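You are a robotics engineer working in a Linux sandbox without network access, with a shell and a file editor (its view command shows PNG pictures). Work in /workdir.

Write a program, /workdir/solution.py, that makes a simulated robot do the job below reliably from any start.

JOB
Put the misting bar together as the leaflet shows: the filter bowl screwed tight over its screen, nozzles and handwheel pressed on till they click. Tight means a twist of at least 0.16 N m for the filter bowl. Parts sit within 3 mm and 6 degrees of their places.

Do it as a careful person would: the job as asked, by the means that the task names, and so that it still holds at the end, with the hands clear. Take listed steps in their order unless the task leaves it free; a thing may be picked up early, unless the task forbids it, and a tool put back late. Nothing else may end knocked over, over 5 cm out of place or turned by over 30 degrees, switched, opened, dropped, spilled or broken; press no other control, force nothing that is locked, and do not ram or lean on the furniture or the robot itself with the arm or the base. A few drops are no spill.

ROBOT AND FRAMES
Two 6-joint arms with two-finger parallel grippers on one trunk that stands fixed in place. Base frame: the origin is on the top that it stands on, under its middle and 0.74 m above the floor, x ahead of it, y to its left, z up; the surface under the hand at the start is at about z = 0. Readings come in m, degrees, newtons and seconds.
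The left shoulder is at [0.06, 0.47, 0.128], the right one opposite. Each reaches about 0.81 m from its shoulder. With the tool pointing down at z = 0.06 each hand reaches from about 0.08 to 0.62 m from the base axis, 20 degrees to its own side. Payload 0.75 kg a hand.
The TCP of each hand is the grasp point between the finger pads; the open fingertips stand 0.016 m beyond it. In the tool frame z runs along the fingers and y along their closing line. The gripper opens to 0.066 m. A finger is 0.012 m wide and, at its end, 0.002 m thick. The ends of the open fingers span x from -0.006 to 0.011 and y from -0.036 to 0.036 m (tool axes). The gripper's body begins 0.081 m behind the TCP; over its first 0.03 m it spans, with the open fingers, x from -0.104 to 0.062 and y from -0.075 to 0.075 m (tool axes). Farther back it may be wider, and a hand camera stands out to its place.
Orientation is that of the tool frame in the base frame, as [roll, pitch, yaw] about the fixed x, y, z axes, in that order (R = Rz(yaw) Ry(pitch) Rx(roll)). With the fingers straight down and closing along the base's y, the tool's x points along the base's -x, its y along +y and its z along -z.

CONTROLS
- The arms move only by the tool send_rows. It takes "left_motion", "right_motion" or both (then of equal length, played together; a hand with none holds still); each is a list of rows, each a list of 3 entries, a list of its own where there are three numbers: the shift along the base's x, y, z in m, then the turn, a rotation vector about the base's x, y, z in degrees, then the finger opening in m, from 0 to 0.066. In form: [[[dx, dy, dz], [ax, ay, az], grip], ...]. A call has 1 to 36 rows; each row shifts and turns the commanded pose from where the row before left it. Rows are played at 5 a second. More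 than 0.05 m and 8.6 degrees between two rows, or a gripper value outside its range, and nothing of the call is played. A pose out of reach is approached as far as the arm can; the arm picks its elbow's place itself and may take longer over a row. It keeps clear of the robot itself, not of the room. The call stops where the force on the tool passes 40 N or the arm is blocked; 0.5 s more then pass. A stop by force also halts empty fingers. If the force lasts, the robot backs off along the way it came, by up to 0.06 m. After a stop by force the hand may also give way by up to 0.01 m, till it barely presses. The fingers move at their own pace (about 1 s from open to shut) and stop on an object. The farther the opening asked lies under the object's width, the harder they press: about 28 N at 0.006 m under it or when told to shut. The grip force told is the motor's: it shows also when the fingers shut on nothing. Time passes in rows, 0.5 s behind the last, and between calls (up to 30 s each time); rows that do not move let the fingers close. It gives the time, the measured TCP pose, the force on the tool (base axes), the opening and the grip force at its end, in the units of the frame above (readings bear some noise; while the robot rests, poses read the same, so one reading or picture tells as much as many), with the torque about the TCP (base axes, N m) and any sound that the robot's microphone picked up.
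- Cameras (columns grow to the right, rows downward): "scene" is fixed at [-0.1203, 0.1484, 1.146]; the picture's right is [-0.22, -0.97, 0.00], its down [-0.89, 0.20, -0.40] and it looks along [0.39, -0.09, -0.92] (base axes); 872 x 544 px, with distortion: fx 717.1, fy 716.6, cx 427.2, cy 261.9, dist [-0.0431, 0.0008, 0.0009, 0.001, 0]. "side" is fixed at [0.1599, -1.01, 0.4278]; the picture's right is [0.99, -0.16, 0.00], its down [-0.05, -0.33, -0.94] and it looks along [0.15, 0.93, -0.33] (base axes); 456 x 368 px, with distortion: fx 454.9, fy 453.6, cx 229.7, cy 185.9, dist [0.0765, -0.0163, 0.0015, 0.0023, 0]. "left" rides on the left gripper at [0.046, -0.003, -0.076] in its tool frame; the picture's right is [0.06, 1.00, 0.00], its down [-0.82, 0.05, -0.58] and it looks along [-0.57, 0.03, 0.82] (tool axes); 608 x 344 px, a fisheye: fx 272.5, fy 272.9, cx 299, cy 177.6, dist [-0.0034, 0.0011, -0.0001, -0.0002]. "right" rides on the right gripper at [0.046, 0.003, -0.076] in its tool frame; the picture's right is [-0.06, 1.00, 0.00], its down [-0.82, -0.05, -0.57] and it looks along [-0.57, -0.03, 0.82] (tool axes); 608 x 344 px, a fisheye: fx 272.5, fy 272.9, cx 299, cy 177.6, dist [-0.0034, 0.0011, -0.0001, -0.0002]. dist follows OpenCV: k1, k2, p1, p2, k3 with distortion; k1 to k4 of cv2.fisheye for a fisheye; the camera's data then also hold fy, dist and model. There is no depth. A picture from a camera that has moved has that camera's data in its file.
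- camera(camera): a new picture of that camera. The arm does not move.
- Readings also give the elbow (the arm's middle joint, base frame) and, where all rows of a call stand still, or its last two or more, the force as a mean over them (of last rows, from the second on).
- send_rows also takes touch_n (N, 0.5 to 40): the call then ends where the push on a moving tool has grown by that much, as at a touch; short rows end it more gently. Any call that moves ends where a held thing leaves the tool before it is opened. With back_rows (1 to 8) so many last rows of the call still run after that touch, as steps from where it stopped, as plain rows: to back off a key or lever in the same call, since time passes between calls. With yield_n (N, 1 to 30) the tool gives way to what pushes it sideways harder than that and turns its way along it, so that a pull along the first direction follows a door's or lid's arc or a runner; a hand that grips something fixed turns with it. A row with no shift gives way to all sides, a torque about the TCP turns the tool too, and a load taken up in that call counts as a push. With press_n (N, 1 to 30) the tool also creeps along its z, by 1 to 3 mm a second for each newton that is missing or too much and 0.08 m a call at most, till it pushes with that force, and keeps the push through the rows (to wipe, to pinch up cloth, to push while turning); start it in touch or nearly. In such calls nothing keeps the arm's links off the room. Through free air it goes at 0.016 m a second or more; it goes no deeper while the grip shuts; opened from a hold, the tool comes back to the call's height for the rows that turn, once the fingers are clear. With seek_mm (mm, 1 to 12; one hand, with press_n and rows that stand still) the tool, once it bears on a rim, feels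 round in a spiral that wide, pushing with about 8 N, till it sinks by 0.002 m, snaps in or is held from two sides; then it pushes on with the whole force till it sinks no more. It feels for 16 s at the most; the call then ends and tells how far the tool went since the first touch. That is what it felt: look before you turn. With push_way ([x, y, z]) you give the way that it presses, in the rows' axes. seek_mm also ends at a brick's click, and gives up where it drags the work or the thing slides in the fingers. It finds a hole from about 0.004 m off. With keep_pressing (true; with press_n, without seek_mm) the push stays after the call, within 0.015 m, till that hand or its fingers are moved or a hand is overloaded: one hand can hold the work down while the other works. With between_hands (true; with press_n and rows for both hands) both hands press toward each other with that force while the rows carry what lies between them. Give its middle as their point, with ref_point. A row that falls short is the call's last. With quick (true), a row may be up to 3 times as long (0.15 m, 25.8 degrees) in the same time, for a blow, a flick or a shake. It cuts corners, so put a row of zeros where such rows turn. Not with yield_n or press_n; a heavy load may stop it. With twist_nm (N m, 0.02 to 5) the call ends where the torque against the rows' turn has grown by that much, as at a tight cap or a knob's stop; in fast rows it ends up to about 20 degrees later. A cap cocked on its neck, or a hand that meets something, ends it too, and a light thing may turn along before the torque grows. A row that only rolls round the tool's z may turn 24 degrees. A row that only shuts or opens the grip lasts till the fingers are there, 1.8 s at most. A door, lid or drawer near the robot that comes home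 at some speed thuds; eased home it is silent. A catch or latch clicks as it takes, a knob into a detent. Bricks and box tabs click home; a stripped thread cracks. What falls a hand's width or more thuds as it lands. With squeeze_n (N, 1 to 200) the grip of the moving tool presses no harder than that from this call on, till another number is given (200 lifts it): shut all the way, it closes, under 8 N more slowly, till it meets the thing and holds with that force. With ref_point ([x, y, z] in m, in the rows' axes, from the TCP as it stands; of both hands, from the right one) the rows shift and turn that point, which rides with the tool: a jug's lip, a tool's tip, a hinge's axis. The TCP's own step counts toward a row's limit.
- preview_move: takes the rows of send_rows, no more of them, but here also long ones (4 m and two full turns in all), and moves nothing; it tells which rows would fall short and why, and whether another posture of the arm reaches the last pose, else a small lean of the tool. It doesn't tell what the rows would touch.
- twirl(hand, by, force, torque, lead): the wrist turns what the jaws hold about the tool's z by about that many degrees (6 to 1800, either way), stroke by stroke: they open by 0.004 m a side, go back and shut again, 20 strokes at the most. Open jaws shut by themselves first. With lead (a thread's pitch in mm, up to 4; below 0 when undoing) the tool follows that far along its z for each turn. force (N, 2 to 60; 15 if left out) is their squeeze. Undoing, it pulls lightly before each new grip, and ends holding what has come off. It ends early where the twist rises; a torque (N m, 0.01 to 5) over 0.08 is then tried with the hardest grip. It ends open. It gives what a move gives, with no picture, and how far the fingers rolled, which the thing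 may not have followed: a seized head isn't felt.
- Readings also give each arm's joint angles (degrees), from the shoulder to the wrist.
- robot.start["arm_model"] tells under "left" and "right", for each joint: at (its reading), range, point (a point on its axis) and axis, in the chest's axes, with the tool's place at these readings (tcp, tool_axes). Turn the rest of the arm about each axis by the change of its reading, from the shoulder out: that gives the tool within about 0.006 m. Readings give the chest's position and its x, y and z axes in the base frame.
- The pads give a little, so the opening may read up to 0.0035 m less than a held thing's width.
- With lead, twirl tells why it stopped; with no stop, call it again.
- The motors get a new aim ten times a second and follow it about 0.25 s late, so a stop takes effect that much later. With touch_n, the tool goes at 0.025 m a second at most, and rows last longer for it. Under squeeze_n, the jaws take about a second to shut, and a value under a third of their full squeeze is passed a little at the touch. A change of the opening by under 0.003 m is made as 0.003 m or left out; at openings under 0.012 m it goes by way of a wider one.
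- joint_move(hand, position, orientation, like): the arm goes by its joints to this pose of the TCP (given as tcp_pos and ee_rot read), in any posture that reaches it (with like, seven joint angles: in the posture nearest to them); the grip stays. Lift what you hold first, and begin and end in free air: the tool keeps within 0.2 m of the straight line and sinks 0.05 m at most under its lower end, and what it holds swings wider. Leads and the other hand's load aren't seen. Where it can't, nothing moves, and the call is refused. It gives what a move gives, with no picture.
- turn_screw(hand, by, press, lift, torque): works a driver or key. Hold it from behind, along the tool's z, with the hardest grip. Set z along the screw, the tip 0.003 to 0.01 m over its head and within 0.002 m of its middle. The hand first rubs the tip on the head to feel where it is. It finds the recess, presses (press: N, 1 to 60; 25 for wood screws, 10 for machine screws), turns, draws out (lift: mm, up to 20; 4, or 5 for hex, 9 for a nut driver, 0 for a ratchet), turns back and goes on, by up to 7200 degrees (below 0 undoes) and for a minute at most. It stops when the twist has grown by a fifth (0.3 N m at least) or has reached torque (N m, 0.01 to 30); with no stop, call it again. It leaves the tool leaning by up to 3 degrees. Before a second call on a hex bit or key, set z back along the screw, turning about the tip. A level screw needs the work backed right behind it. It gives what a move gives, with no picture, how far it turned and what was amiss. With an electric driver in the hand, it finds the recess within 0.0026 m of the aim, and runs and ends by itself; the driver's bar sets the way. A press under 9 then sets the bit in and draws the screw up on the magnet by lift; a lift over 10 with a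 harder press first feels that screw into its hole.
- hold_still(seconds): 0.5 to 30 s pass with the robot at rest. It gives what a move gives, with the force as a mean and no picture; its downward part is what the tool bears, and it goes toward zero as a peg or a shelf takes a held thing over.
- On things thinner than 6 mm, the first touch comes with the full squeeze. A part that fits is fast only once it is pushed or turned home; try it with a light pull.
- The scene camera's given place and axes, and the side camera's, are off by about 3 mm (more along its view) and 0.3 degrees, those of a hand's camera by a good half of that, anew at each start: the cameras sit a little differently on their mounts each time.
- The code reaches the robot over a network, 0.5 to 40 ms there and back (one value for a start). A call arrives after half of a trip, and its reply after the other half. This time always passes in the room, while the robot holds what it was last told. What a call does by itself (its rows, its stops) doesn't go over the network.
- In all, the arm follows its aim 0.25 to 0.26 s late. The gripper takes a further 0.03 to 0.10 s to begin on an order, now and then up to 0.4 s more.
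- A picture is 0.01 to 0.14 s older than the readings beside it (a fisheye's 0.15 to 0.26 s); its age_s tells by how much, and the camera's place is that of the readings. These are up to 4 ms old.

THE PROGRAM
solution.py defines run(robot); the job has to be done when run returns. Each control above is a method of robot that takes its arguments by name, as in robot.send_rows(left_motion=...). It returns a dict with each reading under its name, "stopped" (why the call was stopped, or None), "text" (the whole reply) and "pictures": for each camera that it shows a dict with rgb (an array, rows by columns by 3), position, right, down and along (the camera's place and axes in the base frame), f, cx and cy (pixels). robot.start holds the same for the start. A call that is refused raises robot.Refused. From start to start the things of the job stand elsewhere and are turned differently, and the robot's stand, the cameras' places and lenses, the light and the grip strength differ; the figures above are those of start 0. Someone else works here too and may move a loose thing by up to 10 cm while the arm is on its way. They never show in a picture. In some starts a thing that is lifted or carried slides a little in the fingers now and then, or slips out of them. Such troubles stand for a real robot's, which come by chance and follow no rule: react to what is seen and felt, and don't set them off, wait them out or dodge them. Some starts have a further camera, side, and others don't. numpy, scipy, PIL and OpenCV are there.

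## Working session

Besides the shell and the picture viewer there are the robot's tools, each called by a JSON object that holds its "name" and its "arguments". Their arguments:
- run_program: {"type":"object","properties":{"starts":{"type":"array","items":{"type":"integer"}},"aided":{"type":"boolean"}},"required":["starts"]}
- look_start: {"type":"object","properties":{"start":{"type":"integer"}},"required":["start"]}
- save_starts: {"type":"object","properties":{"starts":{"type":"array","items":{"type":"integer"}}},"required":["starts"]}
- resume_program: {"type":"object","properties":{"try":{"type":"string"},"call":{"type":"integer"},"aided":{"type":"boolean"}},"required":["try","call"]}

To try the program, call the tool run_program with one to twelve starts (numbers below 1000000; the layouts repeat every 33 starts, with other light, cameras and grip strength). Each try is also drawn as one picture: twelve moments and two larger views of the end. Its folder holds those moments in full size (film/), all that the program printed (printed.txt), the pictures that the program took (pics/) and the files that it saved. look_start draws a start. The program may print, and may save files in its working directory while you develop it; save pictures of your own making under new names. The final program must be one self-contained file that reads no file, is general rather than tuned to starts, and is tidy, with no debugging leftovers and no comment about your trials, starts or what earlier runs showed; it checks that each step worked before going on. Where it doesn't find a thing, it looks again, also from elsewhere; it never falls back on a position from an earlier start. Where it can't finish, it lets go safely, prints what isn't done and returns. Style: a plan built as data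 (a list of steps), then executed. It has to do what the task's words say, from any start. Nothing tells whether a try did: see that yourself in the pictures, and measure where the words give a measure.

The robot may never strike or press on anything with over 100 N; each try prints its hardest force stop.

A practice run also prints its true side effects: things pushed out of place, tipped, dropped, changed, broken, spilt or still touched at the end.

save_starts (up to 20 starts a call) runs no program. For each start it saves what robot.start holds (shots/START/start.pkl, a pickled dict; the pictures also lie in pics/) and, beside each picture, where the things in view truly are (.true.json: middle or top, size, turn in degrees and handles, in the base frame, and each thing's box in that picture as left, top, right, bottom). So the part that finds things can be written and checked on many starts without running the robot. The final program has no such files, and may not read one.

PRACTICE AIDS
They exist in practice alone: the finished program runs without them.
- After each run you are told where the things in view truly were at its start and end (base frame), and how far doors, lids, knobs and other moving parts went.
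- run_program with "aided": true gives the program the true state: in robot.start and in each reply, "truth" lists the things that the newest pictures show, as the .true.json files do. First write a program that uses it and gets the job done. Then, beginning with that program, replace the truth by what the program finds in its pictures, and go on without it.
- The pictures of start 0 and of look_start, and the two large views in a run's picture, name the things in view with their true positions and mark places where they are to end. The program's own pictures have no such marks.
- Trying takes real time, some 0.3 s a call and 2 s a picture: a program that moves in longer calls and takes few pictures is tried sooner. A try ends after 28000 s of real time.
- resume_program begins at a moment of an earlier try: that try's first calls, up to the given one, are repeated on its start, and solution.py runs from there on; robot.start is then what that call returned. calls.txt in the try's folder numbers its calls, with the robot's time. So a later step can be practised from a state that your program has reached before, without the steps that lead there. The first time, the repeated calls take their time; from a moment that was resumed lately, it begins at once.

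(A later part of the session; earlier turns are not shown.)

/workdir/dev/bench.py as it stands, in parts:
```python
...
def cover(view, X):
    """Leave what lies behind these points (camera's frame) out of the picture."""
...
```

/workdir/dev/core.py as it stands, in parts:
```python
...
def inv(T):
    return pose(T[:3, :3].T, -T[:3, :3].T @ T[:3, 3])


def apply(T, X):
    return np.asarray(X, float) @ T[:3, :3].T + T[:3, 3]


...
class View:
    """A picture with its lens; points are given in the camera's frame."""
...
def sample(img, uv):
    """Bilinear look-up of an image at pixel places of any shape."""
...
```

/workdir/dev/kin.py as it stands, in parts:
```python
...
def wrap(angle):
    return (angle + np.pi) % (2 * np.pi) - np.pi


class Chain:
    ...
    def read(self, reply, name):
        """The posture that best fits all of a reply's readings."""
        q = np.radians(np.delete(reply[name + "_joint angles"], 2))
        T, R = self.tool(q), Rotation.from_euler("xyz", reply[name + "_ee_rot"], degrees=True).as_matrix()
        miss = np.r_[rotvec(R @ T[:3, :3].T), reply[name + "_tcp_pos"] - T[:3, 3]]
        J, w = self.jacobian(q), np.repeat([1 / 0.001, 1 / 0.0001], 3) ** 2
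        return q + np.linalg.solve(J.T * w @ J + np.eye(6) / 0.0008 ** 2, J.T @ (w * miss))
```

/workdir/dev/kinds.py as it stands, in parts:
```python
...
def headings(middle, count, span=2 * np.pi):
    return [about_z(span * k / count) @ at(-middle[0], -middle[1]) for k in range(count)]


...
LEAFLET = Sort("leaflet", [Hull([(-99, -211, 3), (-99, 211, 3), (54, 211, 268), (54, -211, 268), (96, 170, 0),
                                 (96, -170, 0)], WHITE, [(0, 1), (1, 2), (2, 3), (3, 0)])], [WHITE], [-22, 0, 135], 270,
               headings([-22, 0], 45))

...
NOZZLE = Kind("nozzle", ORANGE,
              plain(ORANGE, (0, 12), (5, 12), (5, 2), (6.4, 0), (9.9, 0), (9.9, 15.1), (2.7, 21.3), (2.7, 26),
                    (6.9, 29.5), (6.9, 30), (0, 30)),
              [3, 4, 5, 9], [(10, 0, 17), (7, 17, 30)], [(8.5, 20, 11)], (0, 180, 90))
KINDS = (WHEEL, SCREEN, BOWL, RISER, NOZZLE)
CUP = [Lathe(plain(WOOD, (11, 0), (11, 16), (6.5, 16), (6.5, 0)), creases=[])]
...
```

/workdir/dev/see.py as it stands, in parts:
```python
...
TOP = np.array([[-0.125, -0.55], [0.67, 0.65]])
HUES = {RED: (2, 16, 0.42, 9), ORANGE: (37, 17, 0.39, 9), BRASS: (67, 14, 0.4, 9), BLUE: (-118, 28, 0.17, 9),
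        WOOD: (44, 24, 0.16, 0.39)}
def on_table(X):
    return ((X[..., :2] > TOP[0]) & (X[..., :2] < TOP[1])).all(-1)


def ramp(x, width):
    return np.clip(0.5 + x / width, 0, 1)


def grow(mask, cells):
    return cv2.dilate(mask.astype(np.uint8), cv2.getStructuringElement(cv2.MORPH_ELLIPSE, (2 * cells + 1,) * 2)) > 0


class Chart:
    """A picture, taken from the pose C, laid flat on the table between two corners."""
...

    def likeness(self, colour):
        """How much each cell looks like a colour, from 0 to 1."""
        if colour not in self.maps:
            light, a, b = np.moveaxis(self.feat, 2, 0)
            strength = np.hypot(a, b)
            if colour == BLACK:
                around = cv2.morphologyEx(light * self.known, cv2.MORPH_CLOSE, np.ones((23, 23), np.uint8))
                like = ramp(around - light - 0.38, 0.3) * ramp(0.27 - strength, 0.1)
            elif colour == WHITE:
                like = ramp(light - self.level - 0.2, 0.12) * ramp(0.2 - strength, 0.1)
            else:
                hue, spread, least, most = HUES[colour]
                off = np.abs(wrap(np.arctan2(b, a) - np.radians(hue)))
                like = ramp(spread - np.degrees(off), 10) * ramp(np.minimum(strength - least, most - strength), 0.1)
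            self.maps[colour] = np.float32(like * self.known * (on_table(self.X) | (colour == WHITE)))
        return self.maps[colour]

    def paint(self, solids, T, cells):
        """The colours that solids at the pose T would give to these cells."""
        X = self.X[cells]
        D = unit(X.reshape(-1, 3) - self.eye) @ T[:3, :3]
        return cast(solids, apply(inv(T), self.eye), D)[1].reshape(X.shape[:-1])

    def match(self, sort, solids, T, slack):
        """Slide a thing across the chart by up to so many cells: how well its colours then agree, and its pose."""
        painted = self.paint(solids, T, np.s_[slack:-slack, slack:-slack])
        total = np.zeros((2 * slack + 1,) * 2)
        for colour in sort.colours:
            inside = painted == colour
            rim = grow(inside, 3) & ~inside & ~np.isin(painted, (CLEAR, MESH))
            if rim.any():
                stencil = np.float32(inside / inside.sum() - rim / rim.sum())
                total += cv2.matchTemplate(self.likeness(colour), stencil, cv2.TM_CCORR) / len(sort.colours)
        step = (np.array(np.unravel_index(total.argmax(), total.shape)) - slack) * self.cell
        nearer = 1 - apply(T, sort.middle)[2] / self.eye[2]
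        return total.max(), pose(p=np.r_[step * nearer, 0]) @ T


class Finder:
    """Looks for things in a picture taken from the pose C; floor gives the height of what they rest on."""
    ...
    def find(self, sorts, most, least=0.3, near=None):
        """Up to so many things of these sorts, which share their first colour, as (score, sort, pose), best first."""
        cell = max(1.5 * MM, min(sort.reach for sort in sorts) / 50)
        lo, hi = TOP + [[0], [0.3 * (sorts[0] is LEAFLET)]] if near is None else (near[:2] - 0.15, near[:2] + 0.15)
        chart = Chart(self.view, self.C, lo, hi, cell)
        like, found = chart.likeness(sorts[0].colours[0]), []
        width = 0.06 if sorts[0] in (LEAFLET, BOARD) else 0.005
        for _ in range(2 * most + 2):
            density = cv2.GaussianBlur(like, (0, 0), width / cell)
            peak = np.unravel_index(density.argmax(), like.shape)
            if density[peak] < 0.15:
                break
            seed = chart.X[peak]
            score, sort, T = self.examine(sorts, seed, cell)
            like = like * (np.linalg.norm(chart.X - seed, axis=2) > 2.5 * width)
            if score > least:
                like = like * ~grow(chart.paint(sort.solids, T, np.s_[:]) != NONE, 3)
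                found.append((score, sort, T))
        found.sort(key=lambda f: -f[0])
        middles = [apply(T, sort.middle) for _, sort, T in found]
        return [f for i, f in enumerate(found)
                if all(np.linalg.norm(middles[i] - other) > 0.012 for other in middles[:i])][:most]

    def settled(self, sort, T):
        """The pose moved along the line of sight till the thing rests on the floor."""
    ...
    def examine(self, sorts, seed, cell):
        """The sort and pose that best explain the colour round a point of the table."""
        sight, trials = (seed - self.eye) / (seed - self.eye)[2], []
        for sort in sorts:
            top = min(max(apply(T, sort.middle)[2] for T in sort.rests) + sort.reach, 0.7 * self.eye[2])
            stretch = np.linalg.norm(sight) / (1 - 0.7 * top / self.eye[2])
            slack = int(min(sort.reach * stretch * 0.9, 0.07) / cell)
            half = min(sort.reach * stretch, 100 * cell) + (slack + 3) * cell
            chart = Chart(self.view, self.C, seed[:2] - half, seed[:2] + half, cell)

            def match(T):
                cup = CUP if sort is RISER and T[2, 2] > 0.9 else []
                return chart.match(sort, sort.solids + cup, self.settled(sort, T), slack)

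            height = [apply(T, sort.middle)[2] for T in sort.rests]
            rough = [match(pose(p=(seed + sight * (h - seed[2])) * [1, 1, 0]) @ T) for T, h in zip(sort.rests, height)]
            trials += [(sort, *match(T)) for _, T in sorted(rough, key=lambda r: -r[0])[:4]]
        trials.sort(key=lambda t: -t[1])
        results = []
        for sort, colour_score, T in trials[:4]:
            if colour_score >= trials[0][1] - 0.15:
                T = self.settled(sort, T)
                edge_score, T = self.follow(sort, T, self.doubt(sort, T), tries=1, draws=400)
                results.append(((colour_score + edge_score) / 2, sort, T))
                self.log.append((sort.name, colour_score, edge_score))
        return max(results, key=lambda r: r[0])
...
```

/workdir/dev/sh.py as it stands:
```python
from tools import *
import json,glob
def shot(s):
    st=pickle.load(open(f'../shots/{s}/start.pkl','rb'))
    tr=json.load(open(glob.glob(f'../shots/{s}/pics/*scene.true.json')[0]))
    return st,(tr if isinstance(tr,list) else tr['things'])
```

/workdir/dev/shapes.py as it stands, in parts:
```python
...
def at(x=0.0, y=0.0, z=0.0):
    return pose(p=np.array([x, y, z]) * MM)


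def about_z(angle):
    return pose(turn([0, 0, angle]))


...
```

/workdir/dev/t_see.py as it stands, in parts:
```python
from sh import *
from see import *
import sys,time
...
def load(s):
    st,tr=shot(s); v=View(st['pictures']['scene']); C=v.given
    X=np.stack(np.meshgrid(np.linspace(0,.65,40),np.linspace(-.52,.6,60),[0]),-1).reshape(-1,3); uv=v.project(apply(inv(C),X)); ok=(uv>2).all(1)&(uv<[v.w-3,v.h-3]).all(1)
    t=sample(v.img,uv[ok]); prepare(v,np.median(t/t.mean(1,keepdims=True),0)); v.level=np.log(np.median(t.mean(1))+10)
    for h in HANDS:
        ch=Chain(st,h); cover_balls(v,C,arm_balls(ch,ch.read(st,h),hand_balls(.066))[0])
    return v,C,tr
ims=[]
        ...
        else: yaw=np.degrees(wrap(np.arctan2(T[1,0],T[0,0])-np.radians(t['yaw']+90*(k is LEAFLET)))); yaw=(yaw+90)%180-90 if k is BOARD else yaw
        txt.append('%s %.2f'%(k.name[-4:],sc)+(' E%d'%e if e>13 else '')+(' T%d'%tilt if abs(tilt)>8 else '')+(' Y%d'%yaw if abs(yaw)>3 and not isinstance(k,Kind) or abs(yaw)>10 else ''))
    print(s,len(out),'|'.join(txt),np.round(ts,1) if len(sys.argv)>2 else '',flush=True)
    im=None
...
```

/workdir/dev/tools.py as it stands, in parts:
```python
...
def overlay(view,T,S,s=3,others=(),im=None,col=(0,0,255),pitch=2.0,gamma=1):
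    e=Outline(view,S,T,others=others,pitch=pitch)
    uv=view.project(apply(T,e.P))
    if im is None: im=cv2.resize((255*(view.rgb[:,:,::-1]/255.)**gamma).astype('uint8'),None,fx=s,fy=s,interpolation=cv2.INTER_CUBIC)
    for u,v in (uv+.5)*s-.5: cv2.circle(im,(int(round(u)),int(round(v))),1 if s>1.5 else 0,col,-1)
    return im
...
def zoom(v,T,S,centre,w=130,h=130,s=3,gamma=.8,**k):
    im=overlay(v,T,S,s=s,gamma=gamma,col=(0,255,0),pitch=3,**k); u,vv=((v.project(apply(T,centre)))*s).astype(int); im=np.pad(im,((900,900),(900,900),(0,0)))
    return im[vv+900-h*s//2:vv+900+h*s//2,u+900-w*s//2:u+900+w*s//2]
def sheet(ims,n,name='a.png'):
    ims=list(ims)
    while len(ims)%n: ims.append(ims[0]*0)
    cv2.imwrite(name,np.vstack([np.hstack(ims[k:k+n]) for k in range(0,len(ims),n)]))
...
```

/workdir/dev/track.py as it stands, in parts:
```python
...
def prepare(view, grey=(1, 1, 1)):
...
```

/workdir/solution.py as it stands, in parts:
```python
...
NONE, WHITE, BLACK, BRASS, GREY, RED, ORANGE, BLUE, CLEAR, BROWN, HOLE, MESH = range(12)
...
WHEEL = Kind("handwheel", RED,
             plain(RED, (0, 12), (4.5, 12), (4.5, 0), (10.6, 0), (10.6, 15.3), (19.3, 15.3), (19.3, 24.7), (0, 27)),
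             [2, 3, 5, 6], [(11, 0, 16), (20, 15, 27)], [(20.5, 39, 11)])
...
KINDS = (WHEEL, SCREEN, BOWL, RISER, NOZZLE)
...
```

View /workdir/dev/a.png

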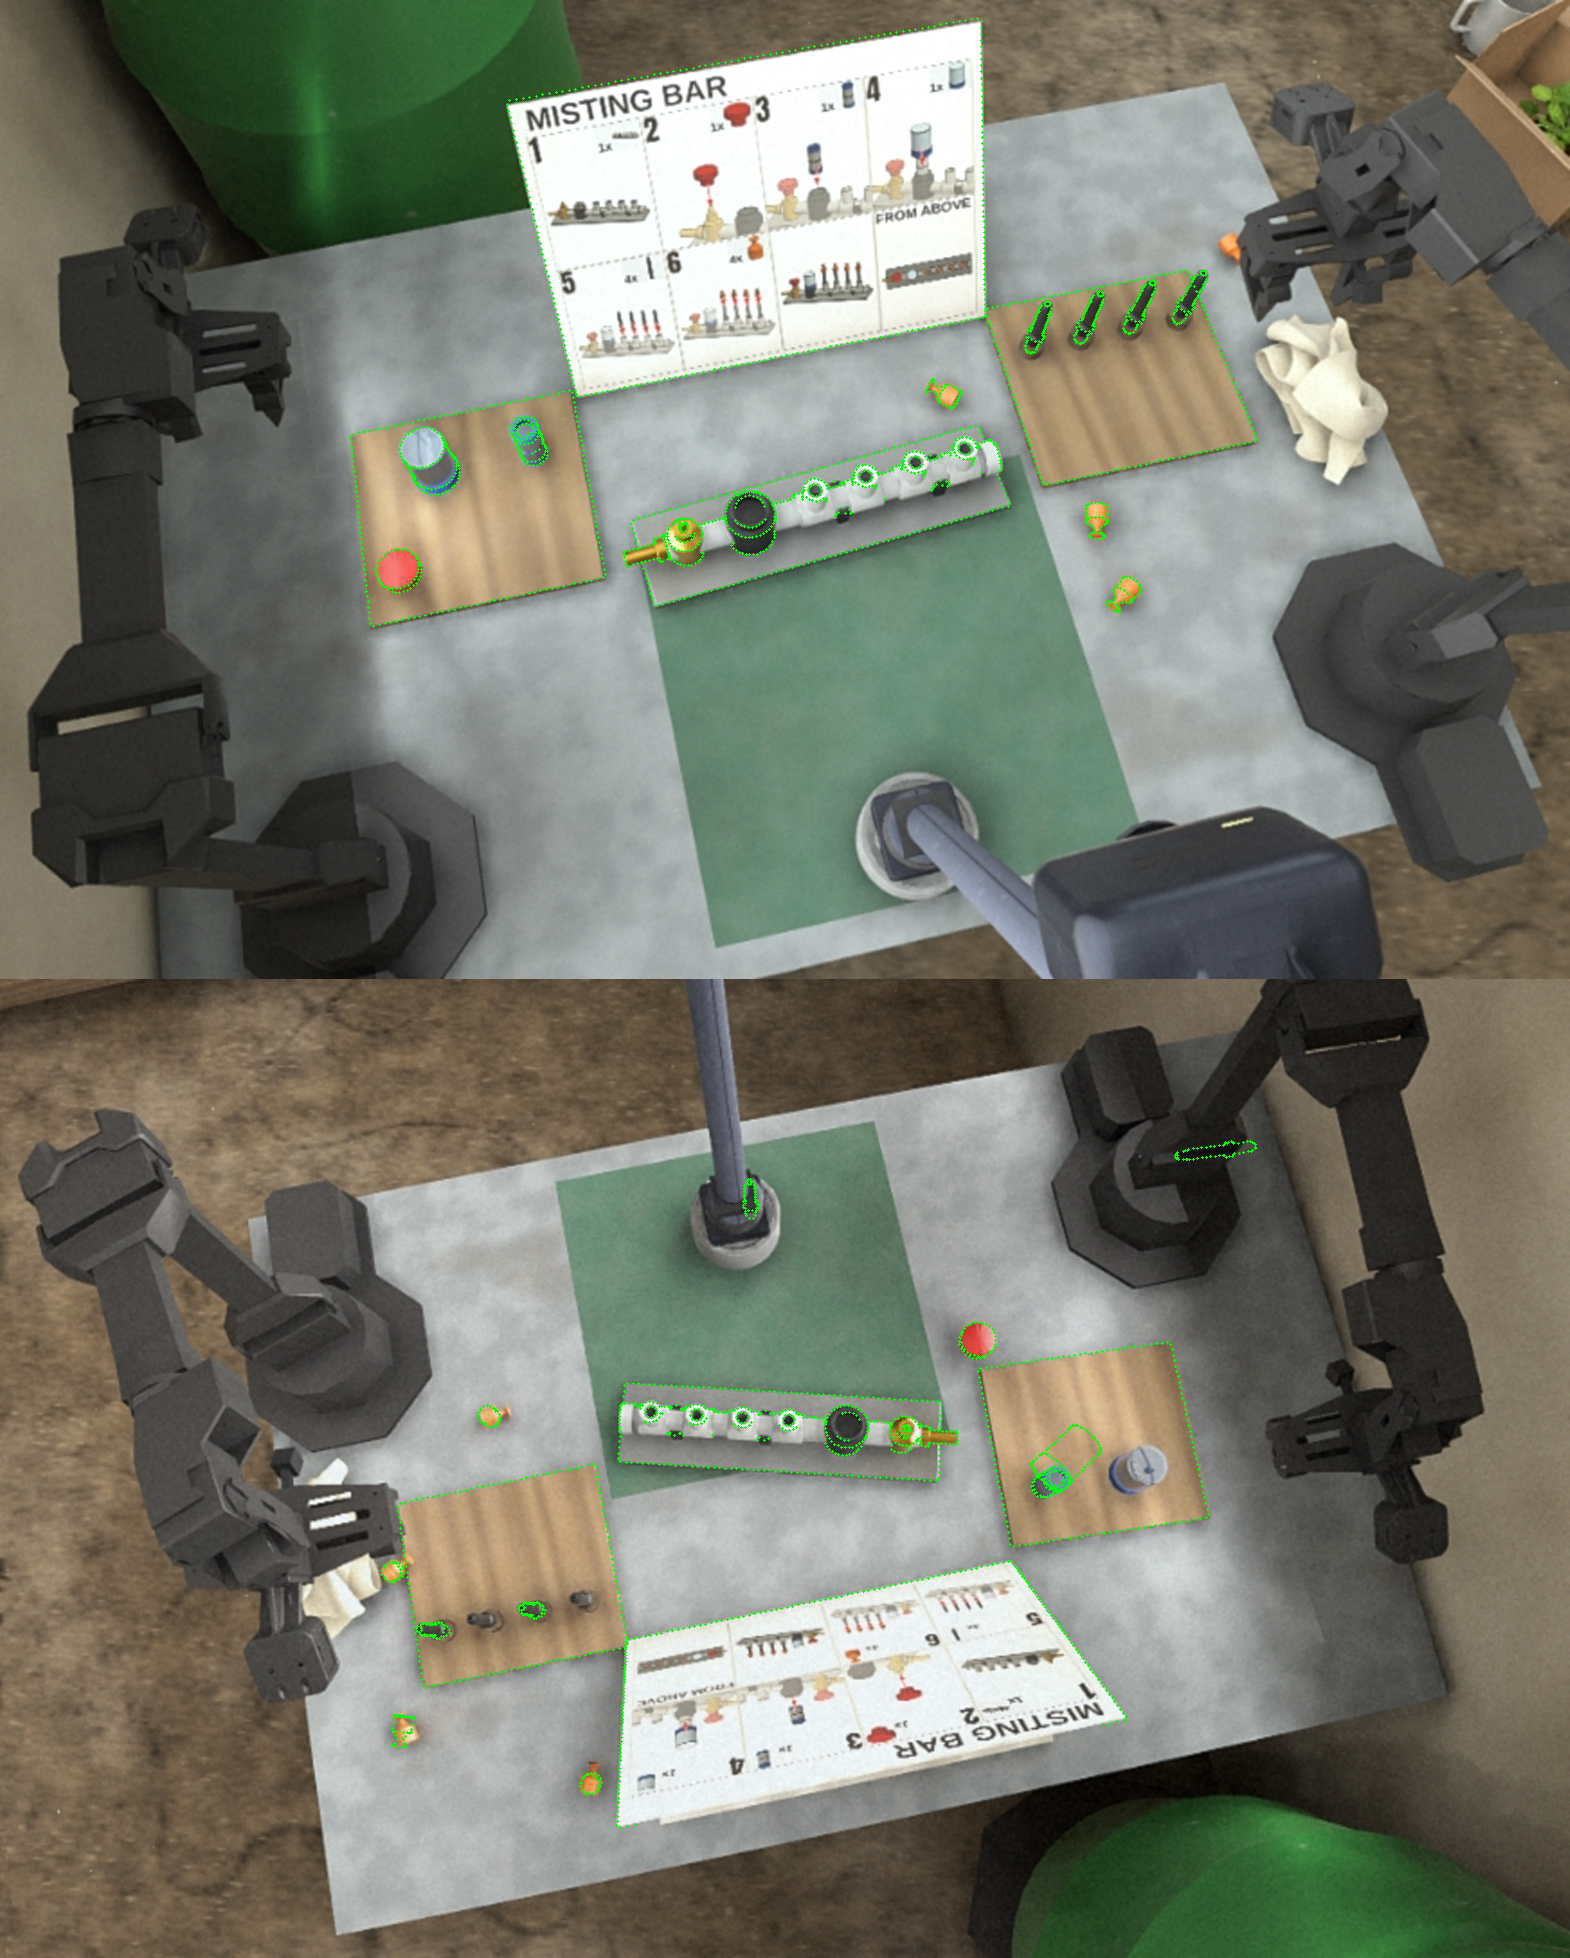

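```bash
cd /workdir/dev; python3 - <<'EOF'
s=open('t_see.py').read()
i=s.index('ims=[]')
open('sh.py','a').write(s[s.index('from see'):i]); open('t_see.py','w').write('from sh import *\n'+s[i:])
EOF
cat > t_like.py <<'EOF'
from sh import *
ims=[]
for s in (3,5,8,9,19,27):
    v,C,tr=load(s); n=0
    for t in sorted(tr,key=lambda t:t['name'])[2:]:
        k=[k for k in KINDS if k.name in t['name']]
        if not k or k[0] is WHEEL: continue
        c=np.array(t['centre']); e=C[:3,3]; c=e+(c-e)*(e[2]-.008)/(e[2]-c[2]); ch=Chart(v,C,c[:2]-.045,c[:2]+.0449,.0015)
        a=np.clip(sample(v.img,ch.uv),0,255)[:,:,::-1]; b=np.repeat(ch.likeness(k[0].colours[0])[...,None]*255,3,2)
        ims.append(cv2.resize(np.vstack([a,b]).astype('uint8'),None,fx=2,fy=2))
sheet(ims,12)
EOF
python3 t_like.py
```

```text
(no output)
```

View /workdir/dev/a.png

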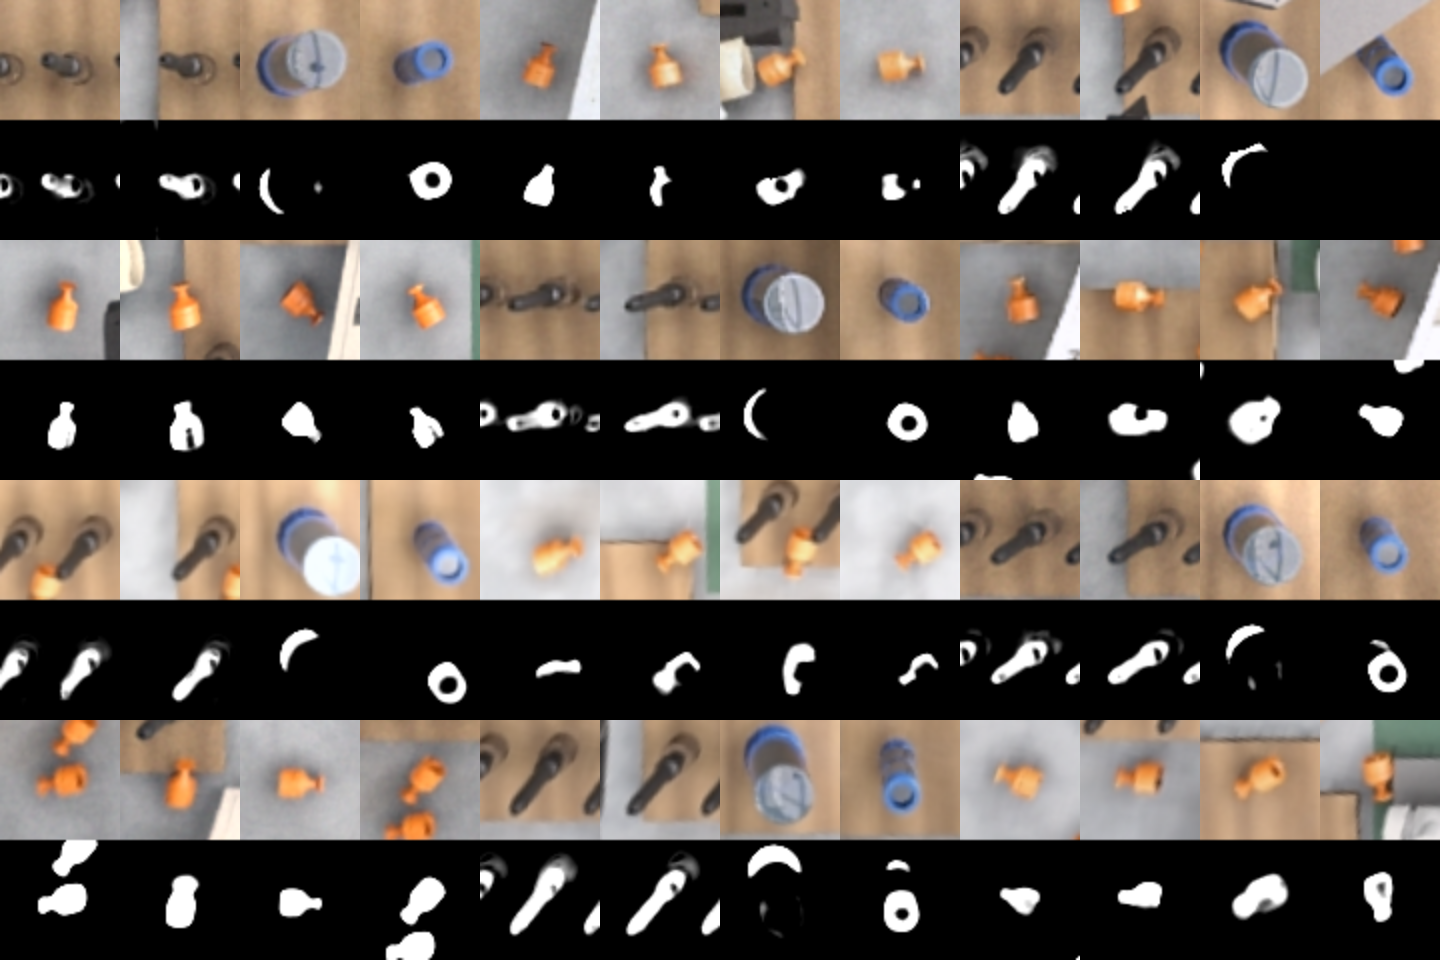

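```bash
cd /workdir/dev; python3 - <<'EOF'
s=open('see.py').read()
a=s.index('    def likeness'); b=s.index('    def paint')
s=s[:a]+'''    def likeness(self, colour):
        """How much each cell looks like a colour, from 0 to 1. Small things count by how they stand out."""
        if colour not in self.maps:
            light, a, b = np.moveaxis(self.feat, 2, 0)
            strength, square = np.hypot(a, b), np.ones((25, 25), np.uint8)
            if colour == BLACK:
                around = cv2.morphologyEx(light * self.known, cv2.MORPH_CLOSE, square)
                like = ramp(around - light - 0.36, 0.3) * ramp(0.27 - strength, 0.1)
            elif colour == WHITE:
                like = ramp(light - self.level - 0.2, 0.12) * ramp(0.2 - strength, 0.1)
            else:
                hue, spread, least, most = HUES[colour]
                off = np.abs(wrap(np.arctan2(b, a) - np.radians(hue)))
                like = ramp(spread - np.degrees(off), 10) * ramp(np.minimum(strength - least, most - strength), 0.1)
            if colour in (ORANGE, BLUE):
                tint = (a + b) * np.exp(light) if colour == ORANGE else -a - b
                excess = cv2.morphologyEx(tint, cv2.MORPH_TOPHAT, square)
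                core = cv2.blur(like * self.known, (3, 3)) > 0.6
                peak = cv2.dilate(excess * core, np.ones((13, 13), np.uint8))
                like = ramp(excess / np.maximum(peak, 1e-3) - (0.36 if colour == ORANGE else 0.55), 0.3) * (peak > 0)
            self.maps[colour] = np.float32(like * self.known * (on_table(self.X) | (colour == WHITE)))
        return self.maps[colour]

'''+s[b:]
s=s.replace('''            rim = grow(inside, 3) & ~inside & ~np.isin(painted, (CLEAR, MESH))
            if rim.any():
                stencil = np.float32(inside / inside.sum() - rim / rim.sum())
                total += cv2.matchTemplate(self.likeness(colour), stencil, cv2.TM_CCORR) / len(sort.colours)
''','''            around = grow(inside, 6) & ~np.isin(painted, (CLEAR, MESH))
            hit, near = (cv2.matchTemplate(self.likeness(colour), np.float32(m), cv2.TM_CCORR) for m in (inside, around))
            total += 2 * hit / (inside.sum() + near + 1) / len(sort.colours)
''')
s=s.replace("(slack + 3) * cell","(slack + 6) * cell").replace("density[peak] < 0.15","density[peak] < 0.1")
open('see.py','w').write(s)
s=open('sh.py').read()
s=s.replace("    return v,C,tr","        cover(v,apply(inv(C),np.array([(np.cos(a)*r,np.sin(a)*r,z) for a in np.arange(12)*.524 for r,z in((.11,0),(.08,.17))]+[(-.17,y,z) for y in(-.06,.06) for z in(0,.08)])+ch.shoulder*[1,1,0]))\n    cover(v,apply(inv(C),np.array([(np.cos(a)*r,np.sin(a)*r,z) for a in np.arange(12)*.524 for r,z in((.065,0),(.03,.7))])))\n    return v,C,tr")
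open('sh.py','w').write(s)
EOF
python3 t_like.py; python3 t_see.py 0,3,5,8,9,19,27 t; python3 t_like.py
```

```text
0 13 flet 0.91|pipe 0.75|oard 0.91|oard 0.91|heel 0.87|bowl 0.82|reen 0.81|iser 0.92|iser 0.91|iser 0.91|iser 0.90|zzle 0.81|zzle 0.57 E16 Y123 [2.3 1.7 0.8 0.4 0.5 2.1 0.3]
3 15 flet 0.94|pipe 0.70|oard 0.93|oard 0.93|heel 0.85 T58|reen 0.77|bowl 0.75|iser 0.80|iser 0.73|iser 0.67|iser 0.57 T73|zzle 0.84|zzle 0.68 T-72 Y-129|zzle 0.67 T89 Y115|zzle 0.59 [1.8 1.7 0.5 0.2 0.6 2.1 0.7]
5 14 flet 0.60 E215 Y-179|pipe 0.70|oard 0.92|oard 0.63|bowl 0.65|bowl 0.30 E597|iser 0.85|iser 0.84|iser 0.82|iser 0.73 E298|zzle 0.85|zzle 0.84|zzle 0.83|zzle 0.68 [1.9 1.7 0.6 0.5 1.2 2.  0.4]
8 13 flet 0.92|oard 0.93|oard 0.89|reen 0.76|bowl 0.76|iser 0.85|iser 0.75|iser 0.73|iser 0.67 E201|zzle 0.86|zzle 0.74|zzle 0.62|zzle 0.60 [1.8 0.  1.2 0.1 0.5 2.  0.5]
9 15 flet 0.81|pipe 0.73 E15|oard 0.90 E16|oard 0.82|heel 0.79 E18 T48|bowl 0.78 E16|reen 0.67 E15|iser 0.88 E15|iser 0.86 E15|iser 0.86 E15|iser 0.83 E15|zzle 0.75 E15|zzle 0.70 E16|zzle 0.61 E13 T-9 Y177|zzle 0.59 E15 [1.4 6.4 0.7 0.2 0.5 2.  0.8]
19 15 flet 0.84|pipe 0.73|oard 0.89|oard 0.80|heel 0.91|bowl 0.76|reen 0.72|iser 0.88|iser 0.85|iser 0.84|iser 0.77|zzle 0.84 T76 Y80|zzle 0.82|zzle 0.80 T-67 Y70|zzle 0.80 [1.8 1.7 0.8 0.2 0.6 2.2 0.9]
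27 15 flet 0.85|pipe 0.76|oard 0.90|oard 0.86|heel 0.91|bowl 0.79|reen 0.73|iser 0.91|iser 0.89|iser 0.88|iser 0.57 E519 T93|zzle 0.79 Y-96|zzle 0.76|zzle 0.72 Y-93|zzle 0.60 T-89 Y-65 [1.7 1.6 1.3 0.2 1.  2.3 0.6]
```

View /workdir/dev/a.png

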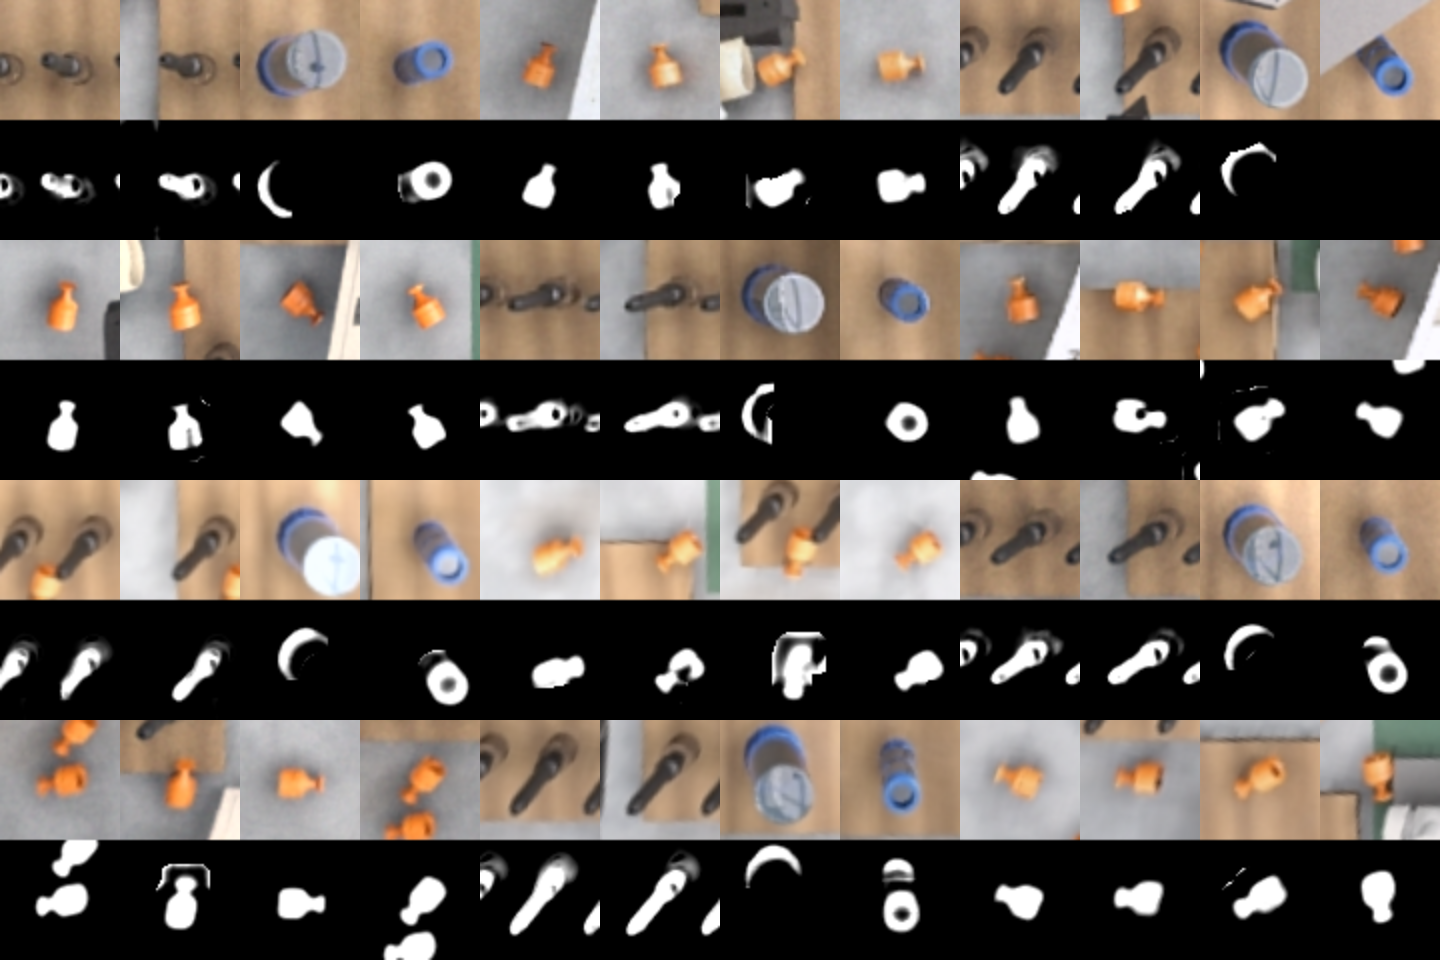

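```bash
cd /workdir/dev; python3 - <<'EOF'
s=open('see.py').read()
a=s.index('            if colour in (ORANGE, BLUE):'); b=s.index('            self.maps[colour] =')
s=s[:a]+'''            if colour in (ORANGE, BLUE):
                tint, share = ((a + b) * np.exp(light - self.level), 0.36) if colour == ORANGE else (-a - b, 0.55)
                excess = cv2.morphologyEx(tint, cv2.MORPH_TOPHAT, square)
                core = cv2.blur(like * self.known * (excess > 0.25), (3, 3)) > 0.5
                peak = cv2.dilate(excess * core, np.ones((15, 15), np.uint8))
                like = ramp(excess / np.maximum(peak, 0.25) - share, 0.3) * (peak > 0)
'''+s[b:]
s=s.replace("return chart.match(sort, sort.solids + cup, self.settled(sort, T), slack)","score, T = chart.match(sort, sort.solids + cup, self.settled(sort, T), slack)\n                return score - 0.1 * (abs(T[2, 2] - sort.rests[0][2, 2]) > 0.1), T")
open('see.py','w').write(s)
s=open('kinds.py').read()
s=s.replace("(0, 180, 90))\nKINDS","(90, 0, 180))\nKINDS").replace("headings([-22, 0], 45))","[about_z(a) @ at(22) for a in np.radians(range(-48, 49, 8))])")
open('kinds.py','w').write(s)
s=open('t_see.py').read()
a=s.index('    im=None')
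s=s[:a]+'''    v=prepare(View(shot(s)[0]['pictures']['scene']))
    for sc,k,T in out:
        if k is NOZZLE or k is WHEEL or isinstance(k,Kind) and sc<.62:
            im=zoom(v,inv(C)@T,k.solids,k.middle,36,36,3).copy(); cv2.putText(im,'%d %.2f'%(s,sc),(2,12),0,.45,(0,255,255),1); ims.append(im)
sheet(ims,14)
'''
s=s.replace("txt.append('%s %.2f'%(k.name[-4:],sc)+","yaw*=k is not NOZZLE; txt.append('%s %.2f'%(k.name[-4:],sc)+").replace("'|'.join(txt)","'|'.join(t for t in txt if len(t)>9 or float(t[5:9])<.62)").replace('e>13','e>19')
open('t_see.py','w').write(s)
EOF
time python3 t_see.py all
```

```text
0 13 zzle 0.57 
1 15 iser 0.35 E424|zzle 0.69 T-30 
2 15  
3 15 iser 0.52 T73|zzle 0.60|zzle 0.59 T11 
4 15  
5 15 flet 0.75 E604|bowl 0.31 E596 
6 15 iser 0.67 E306|iser 0.61 E222 T93|iser 0.58 E488 T91 
7 15  
8 13 iser 0.67 E201|zzle 0.61 
9 15 zzle 0.61 T-9|zzle 0.60 E23 
10 14 iser 0.56 E192|iser 0.52 E178|iser 0.47 E134|iser 0.44 
11 15  
12 15 iser 0.58|zzle 0.50|zzle 0.45 
13 13 oard 0.57|iser 0.48 E552 
14 15 zzle 0.50 
15 15 zzle 0.49 
16 14 pipe 0.61 
17 15 iser 0.65 E514 
18 15 iser 0.55 E898 T92|zzle 0.55 
19 15 heel 0.90 T-179 
20 15 iser 0.49 E711 T93|iser 0.42 E569 T92|zzle 0.56|zzle 0.50|zzle 0.49 
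21 15  
22 15 zzle 0.59 
23 12 flet 0.41 E94 Y-52|iser 0.58 E644 
24 15 iser 0.57 E446|zzle 0.56|zzle 0.53 
25 15 iser 0.47 E536|zzle 0.76 T-13 
26 15 iser 0.61 E478 
27 15 iser 0.52 E519 T93|zzle 0.59 
28 13 oard 0.32 E105 Y63|zzle 0.57|zzle 0.47 
29 15  
30 15  
31 15 iser 0.41 E897 T92 
32 15 zzle 0.52|zzle 0.47 T87 
real	4m10.961s
user	7m17.358s
sys	0m4.551s
```

View /workdir/dev/a.png

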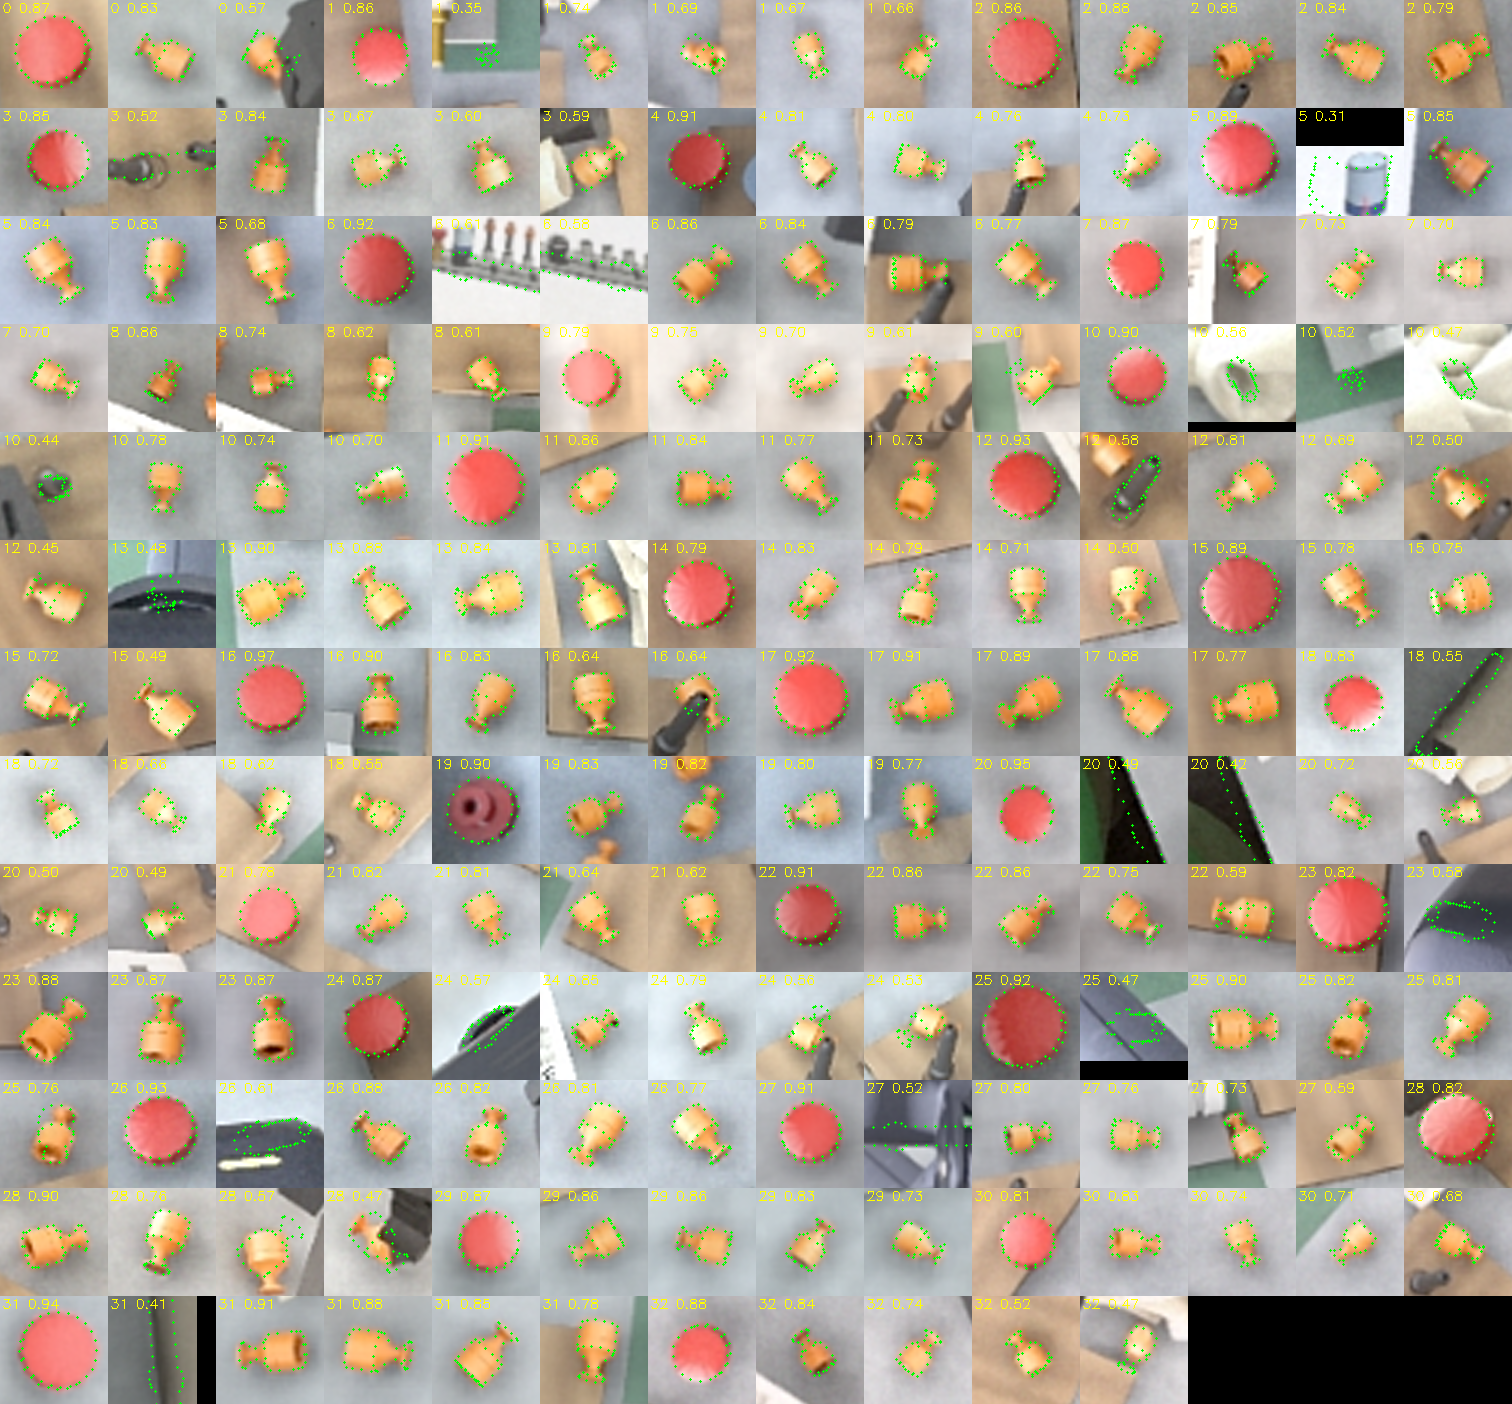

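```bash
cd /workdir/dev; python3 - <<'EOF'
s=open('see.py').read()
s=s.replace('''            total += 2 * hit / (inside.sum() + near + 1) / len(sort.colours)
''','''            shown = cv2.matchTemplate(np.float32(self.known), np.float32(inside), cv2.TM_CCORR)
            total += 2 * hit / (0.8 * shown + 0.2 * inside.sum() + near + 1) / len(sort.colours)
''')
s=s.replace("slack = int(min(sort.reach * stretch * 0.9, 0.07) / cell)","slack = int(min(sort.reach * stretch * 0.9 / cell, 30))")
open('see.py','w').write(s)
EOF
cat > t_leaf.py <<'EOF'
from sh import *
ims=[]
for s in range(33):
    v,C,tr=load(s); F=Finder(v,C); Finder.log.clear(); r=F.find([LEAFLET],1)
    sc,k,T=r[0] if r else (0,0,np.eye(4))
    print(s,'%.2f'%sc,T[:2,3]*1000,np.degrees(np.arctan2(T[1,0],T[0,0])).round(1),np.round([l[1:] for l in Finder.log],2).tolist()[:3]) if sc<.8 else 0
    if s in (5,6,23,13,31,28):
        ch=Chart(v,C,TOP[0],TOP[1]+.3,.0054); ims.append(np.vstack([cv2.resize(overlay(v,inv(C)@T,LEAFLET.solids,s=1),(520,325)),cv2.resize(np.repeat(ch.likeness(WHITE)[::-1,::-1,None]*200+ch.known[::-1,::-1,None]*50,3,2).astype('uint8'),(520,325))]))
sheet(ims,3)
EOF
python3 t_leaf.py
```

```text
16 0.75 [524.04   4.53] 0.0 [[0.9, 0.61], [0.86, 0.6], [0.86, 0.6]]
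```

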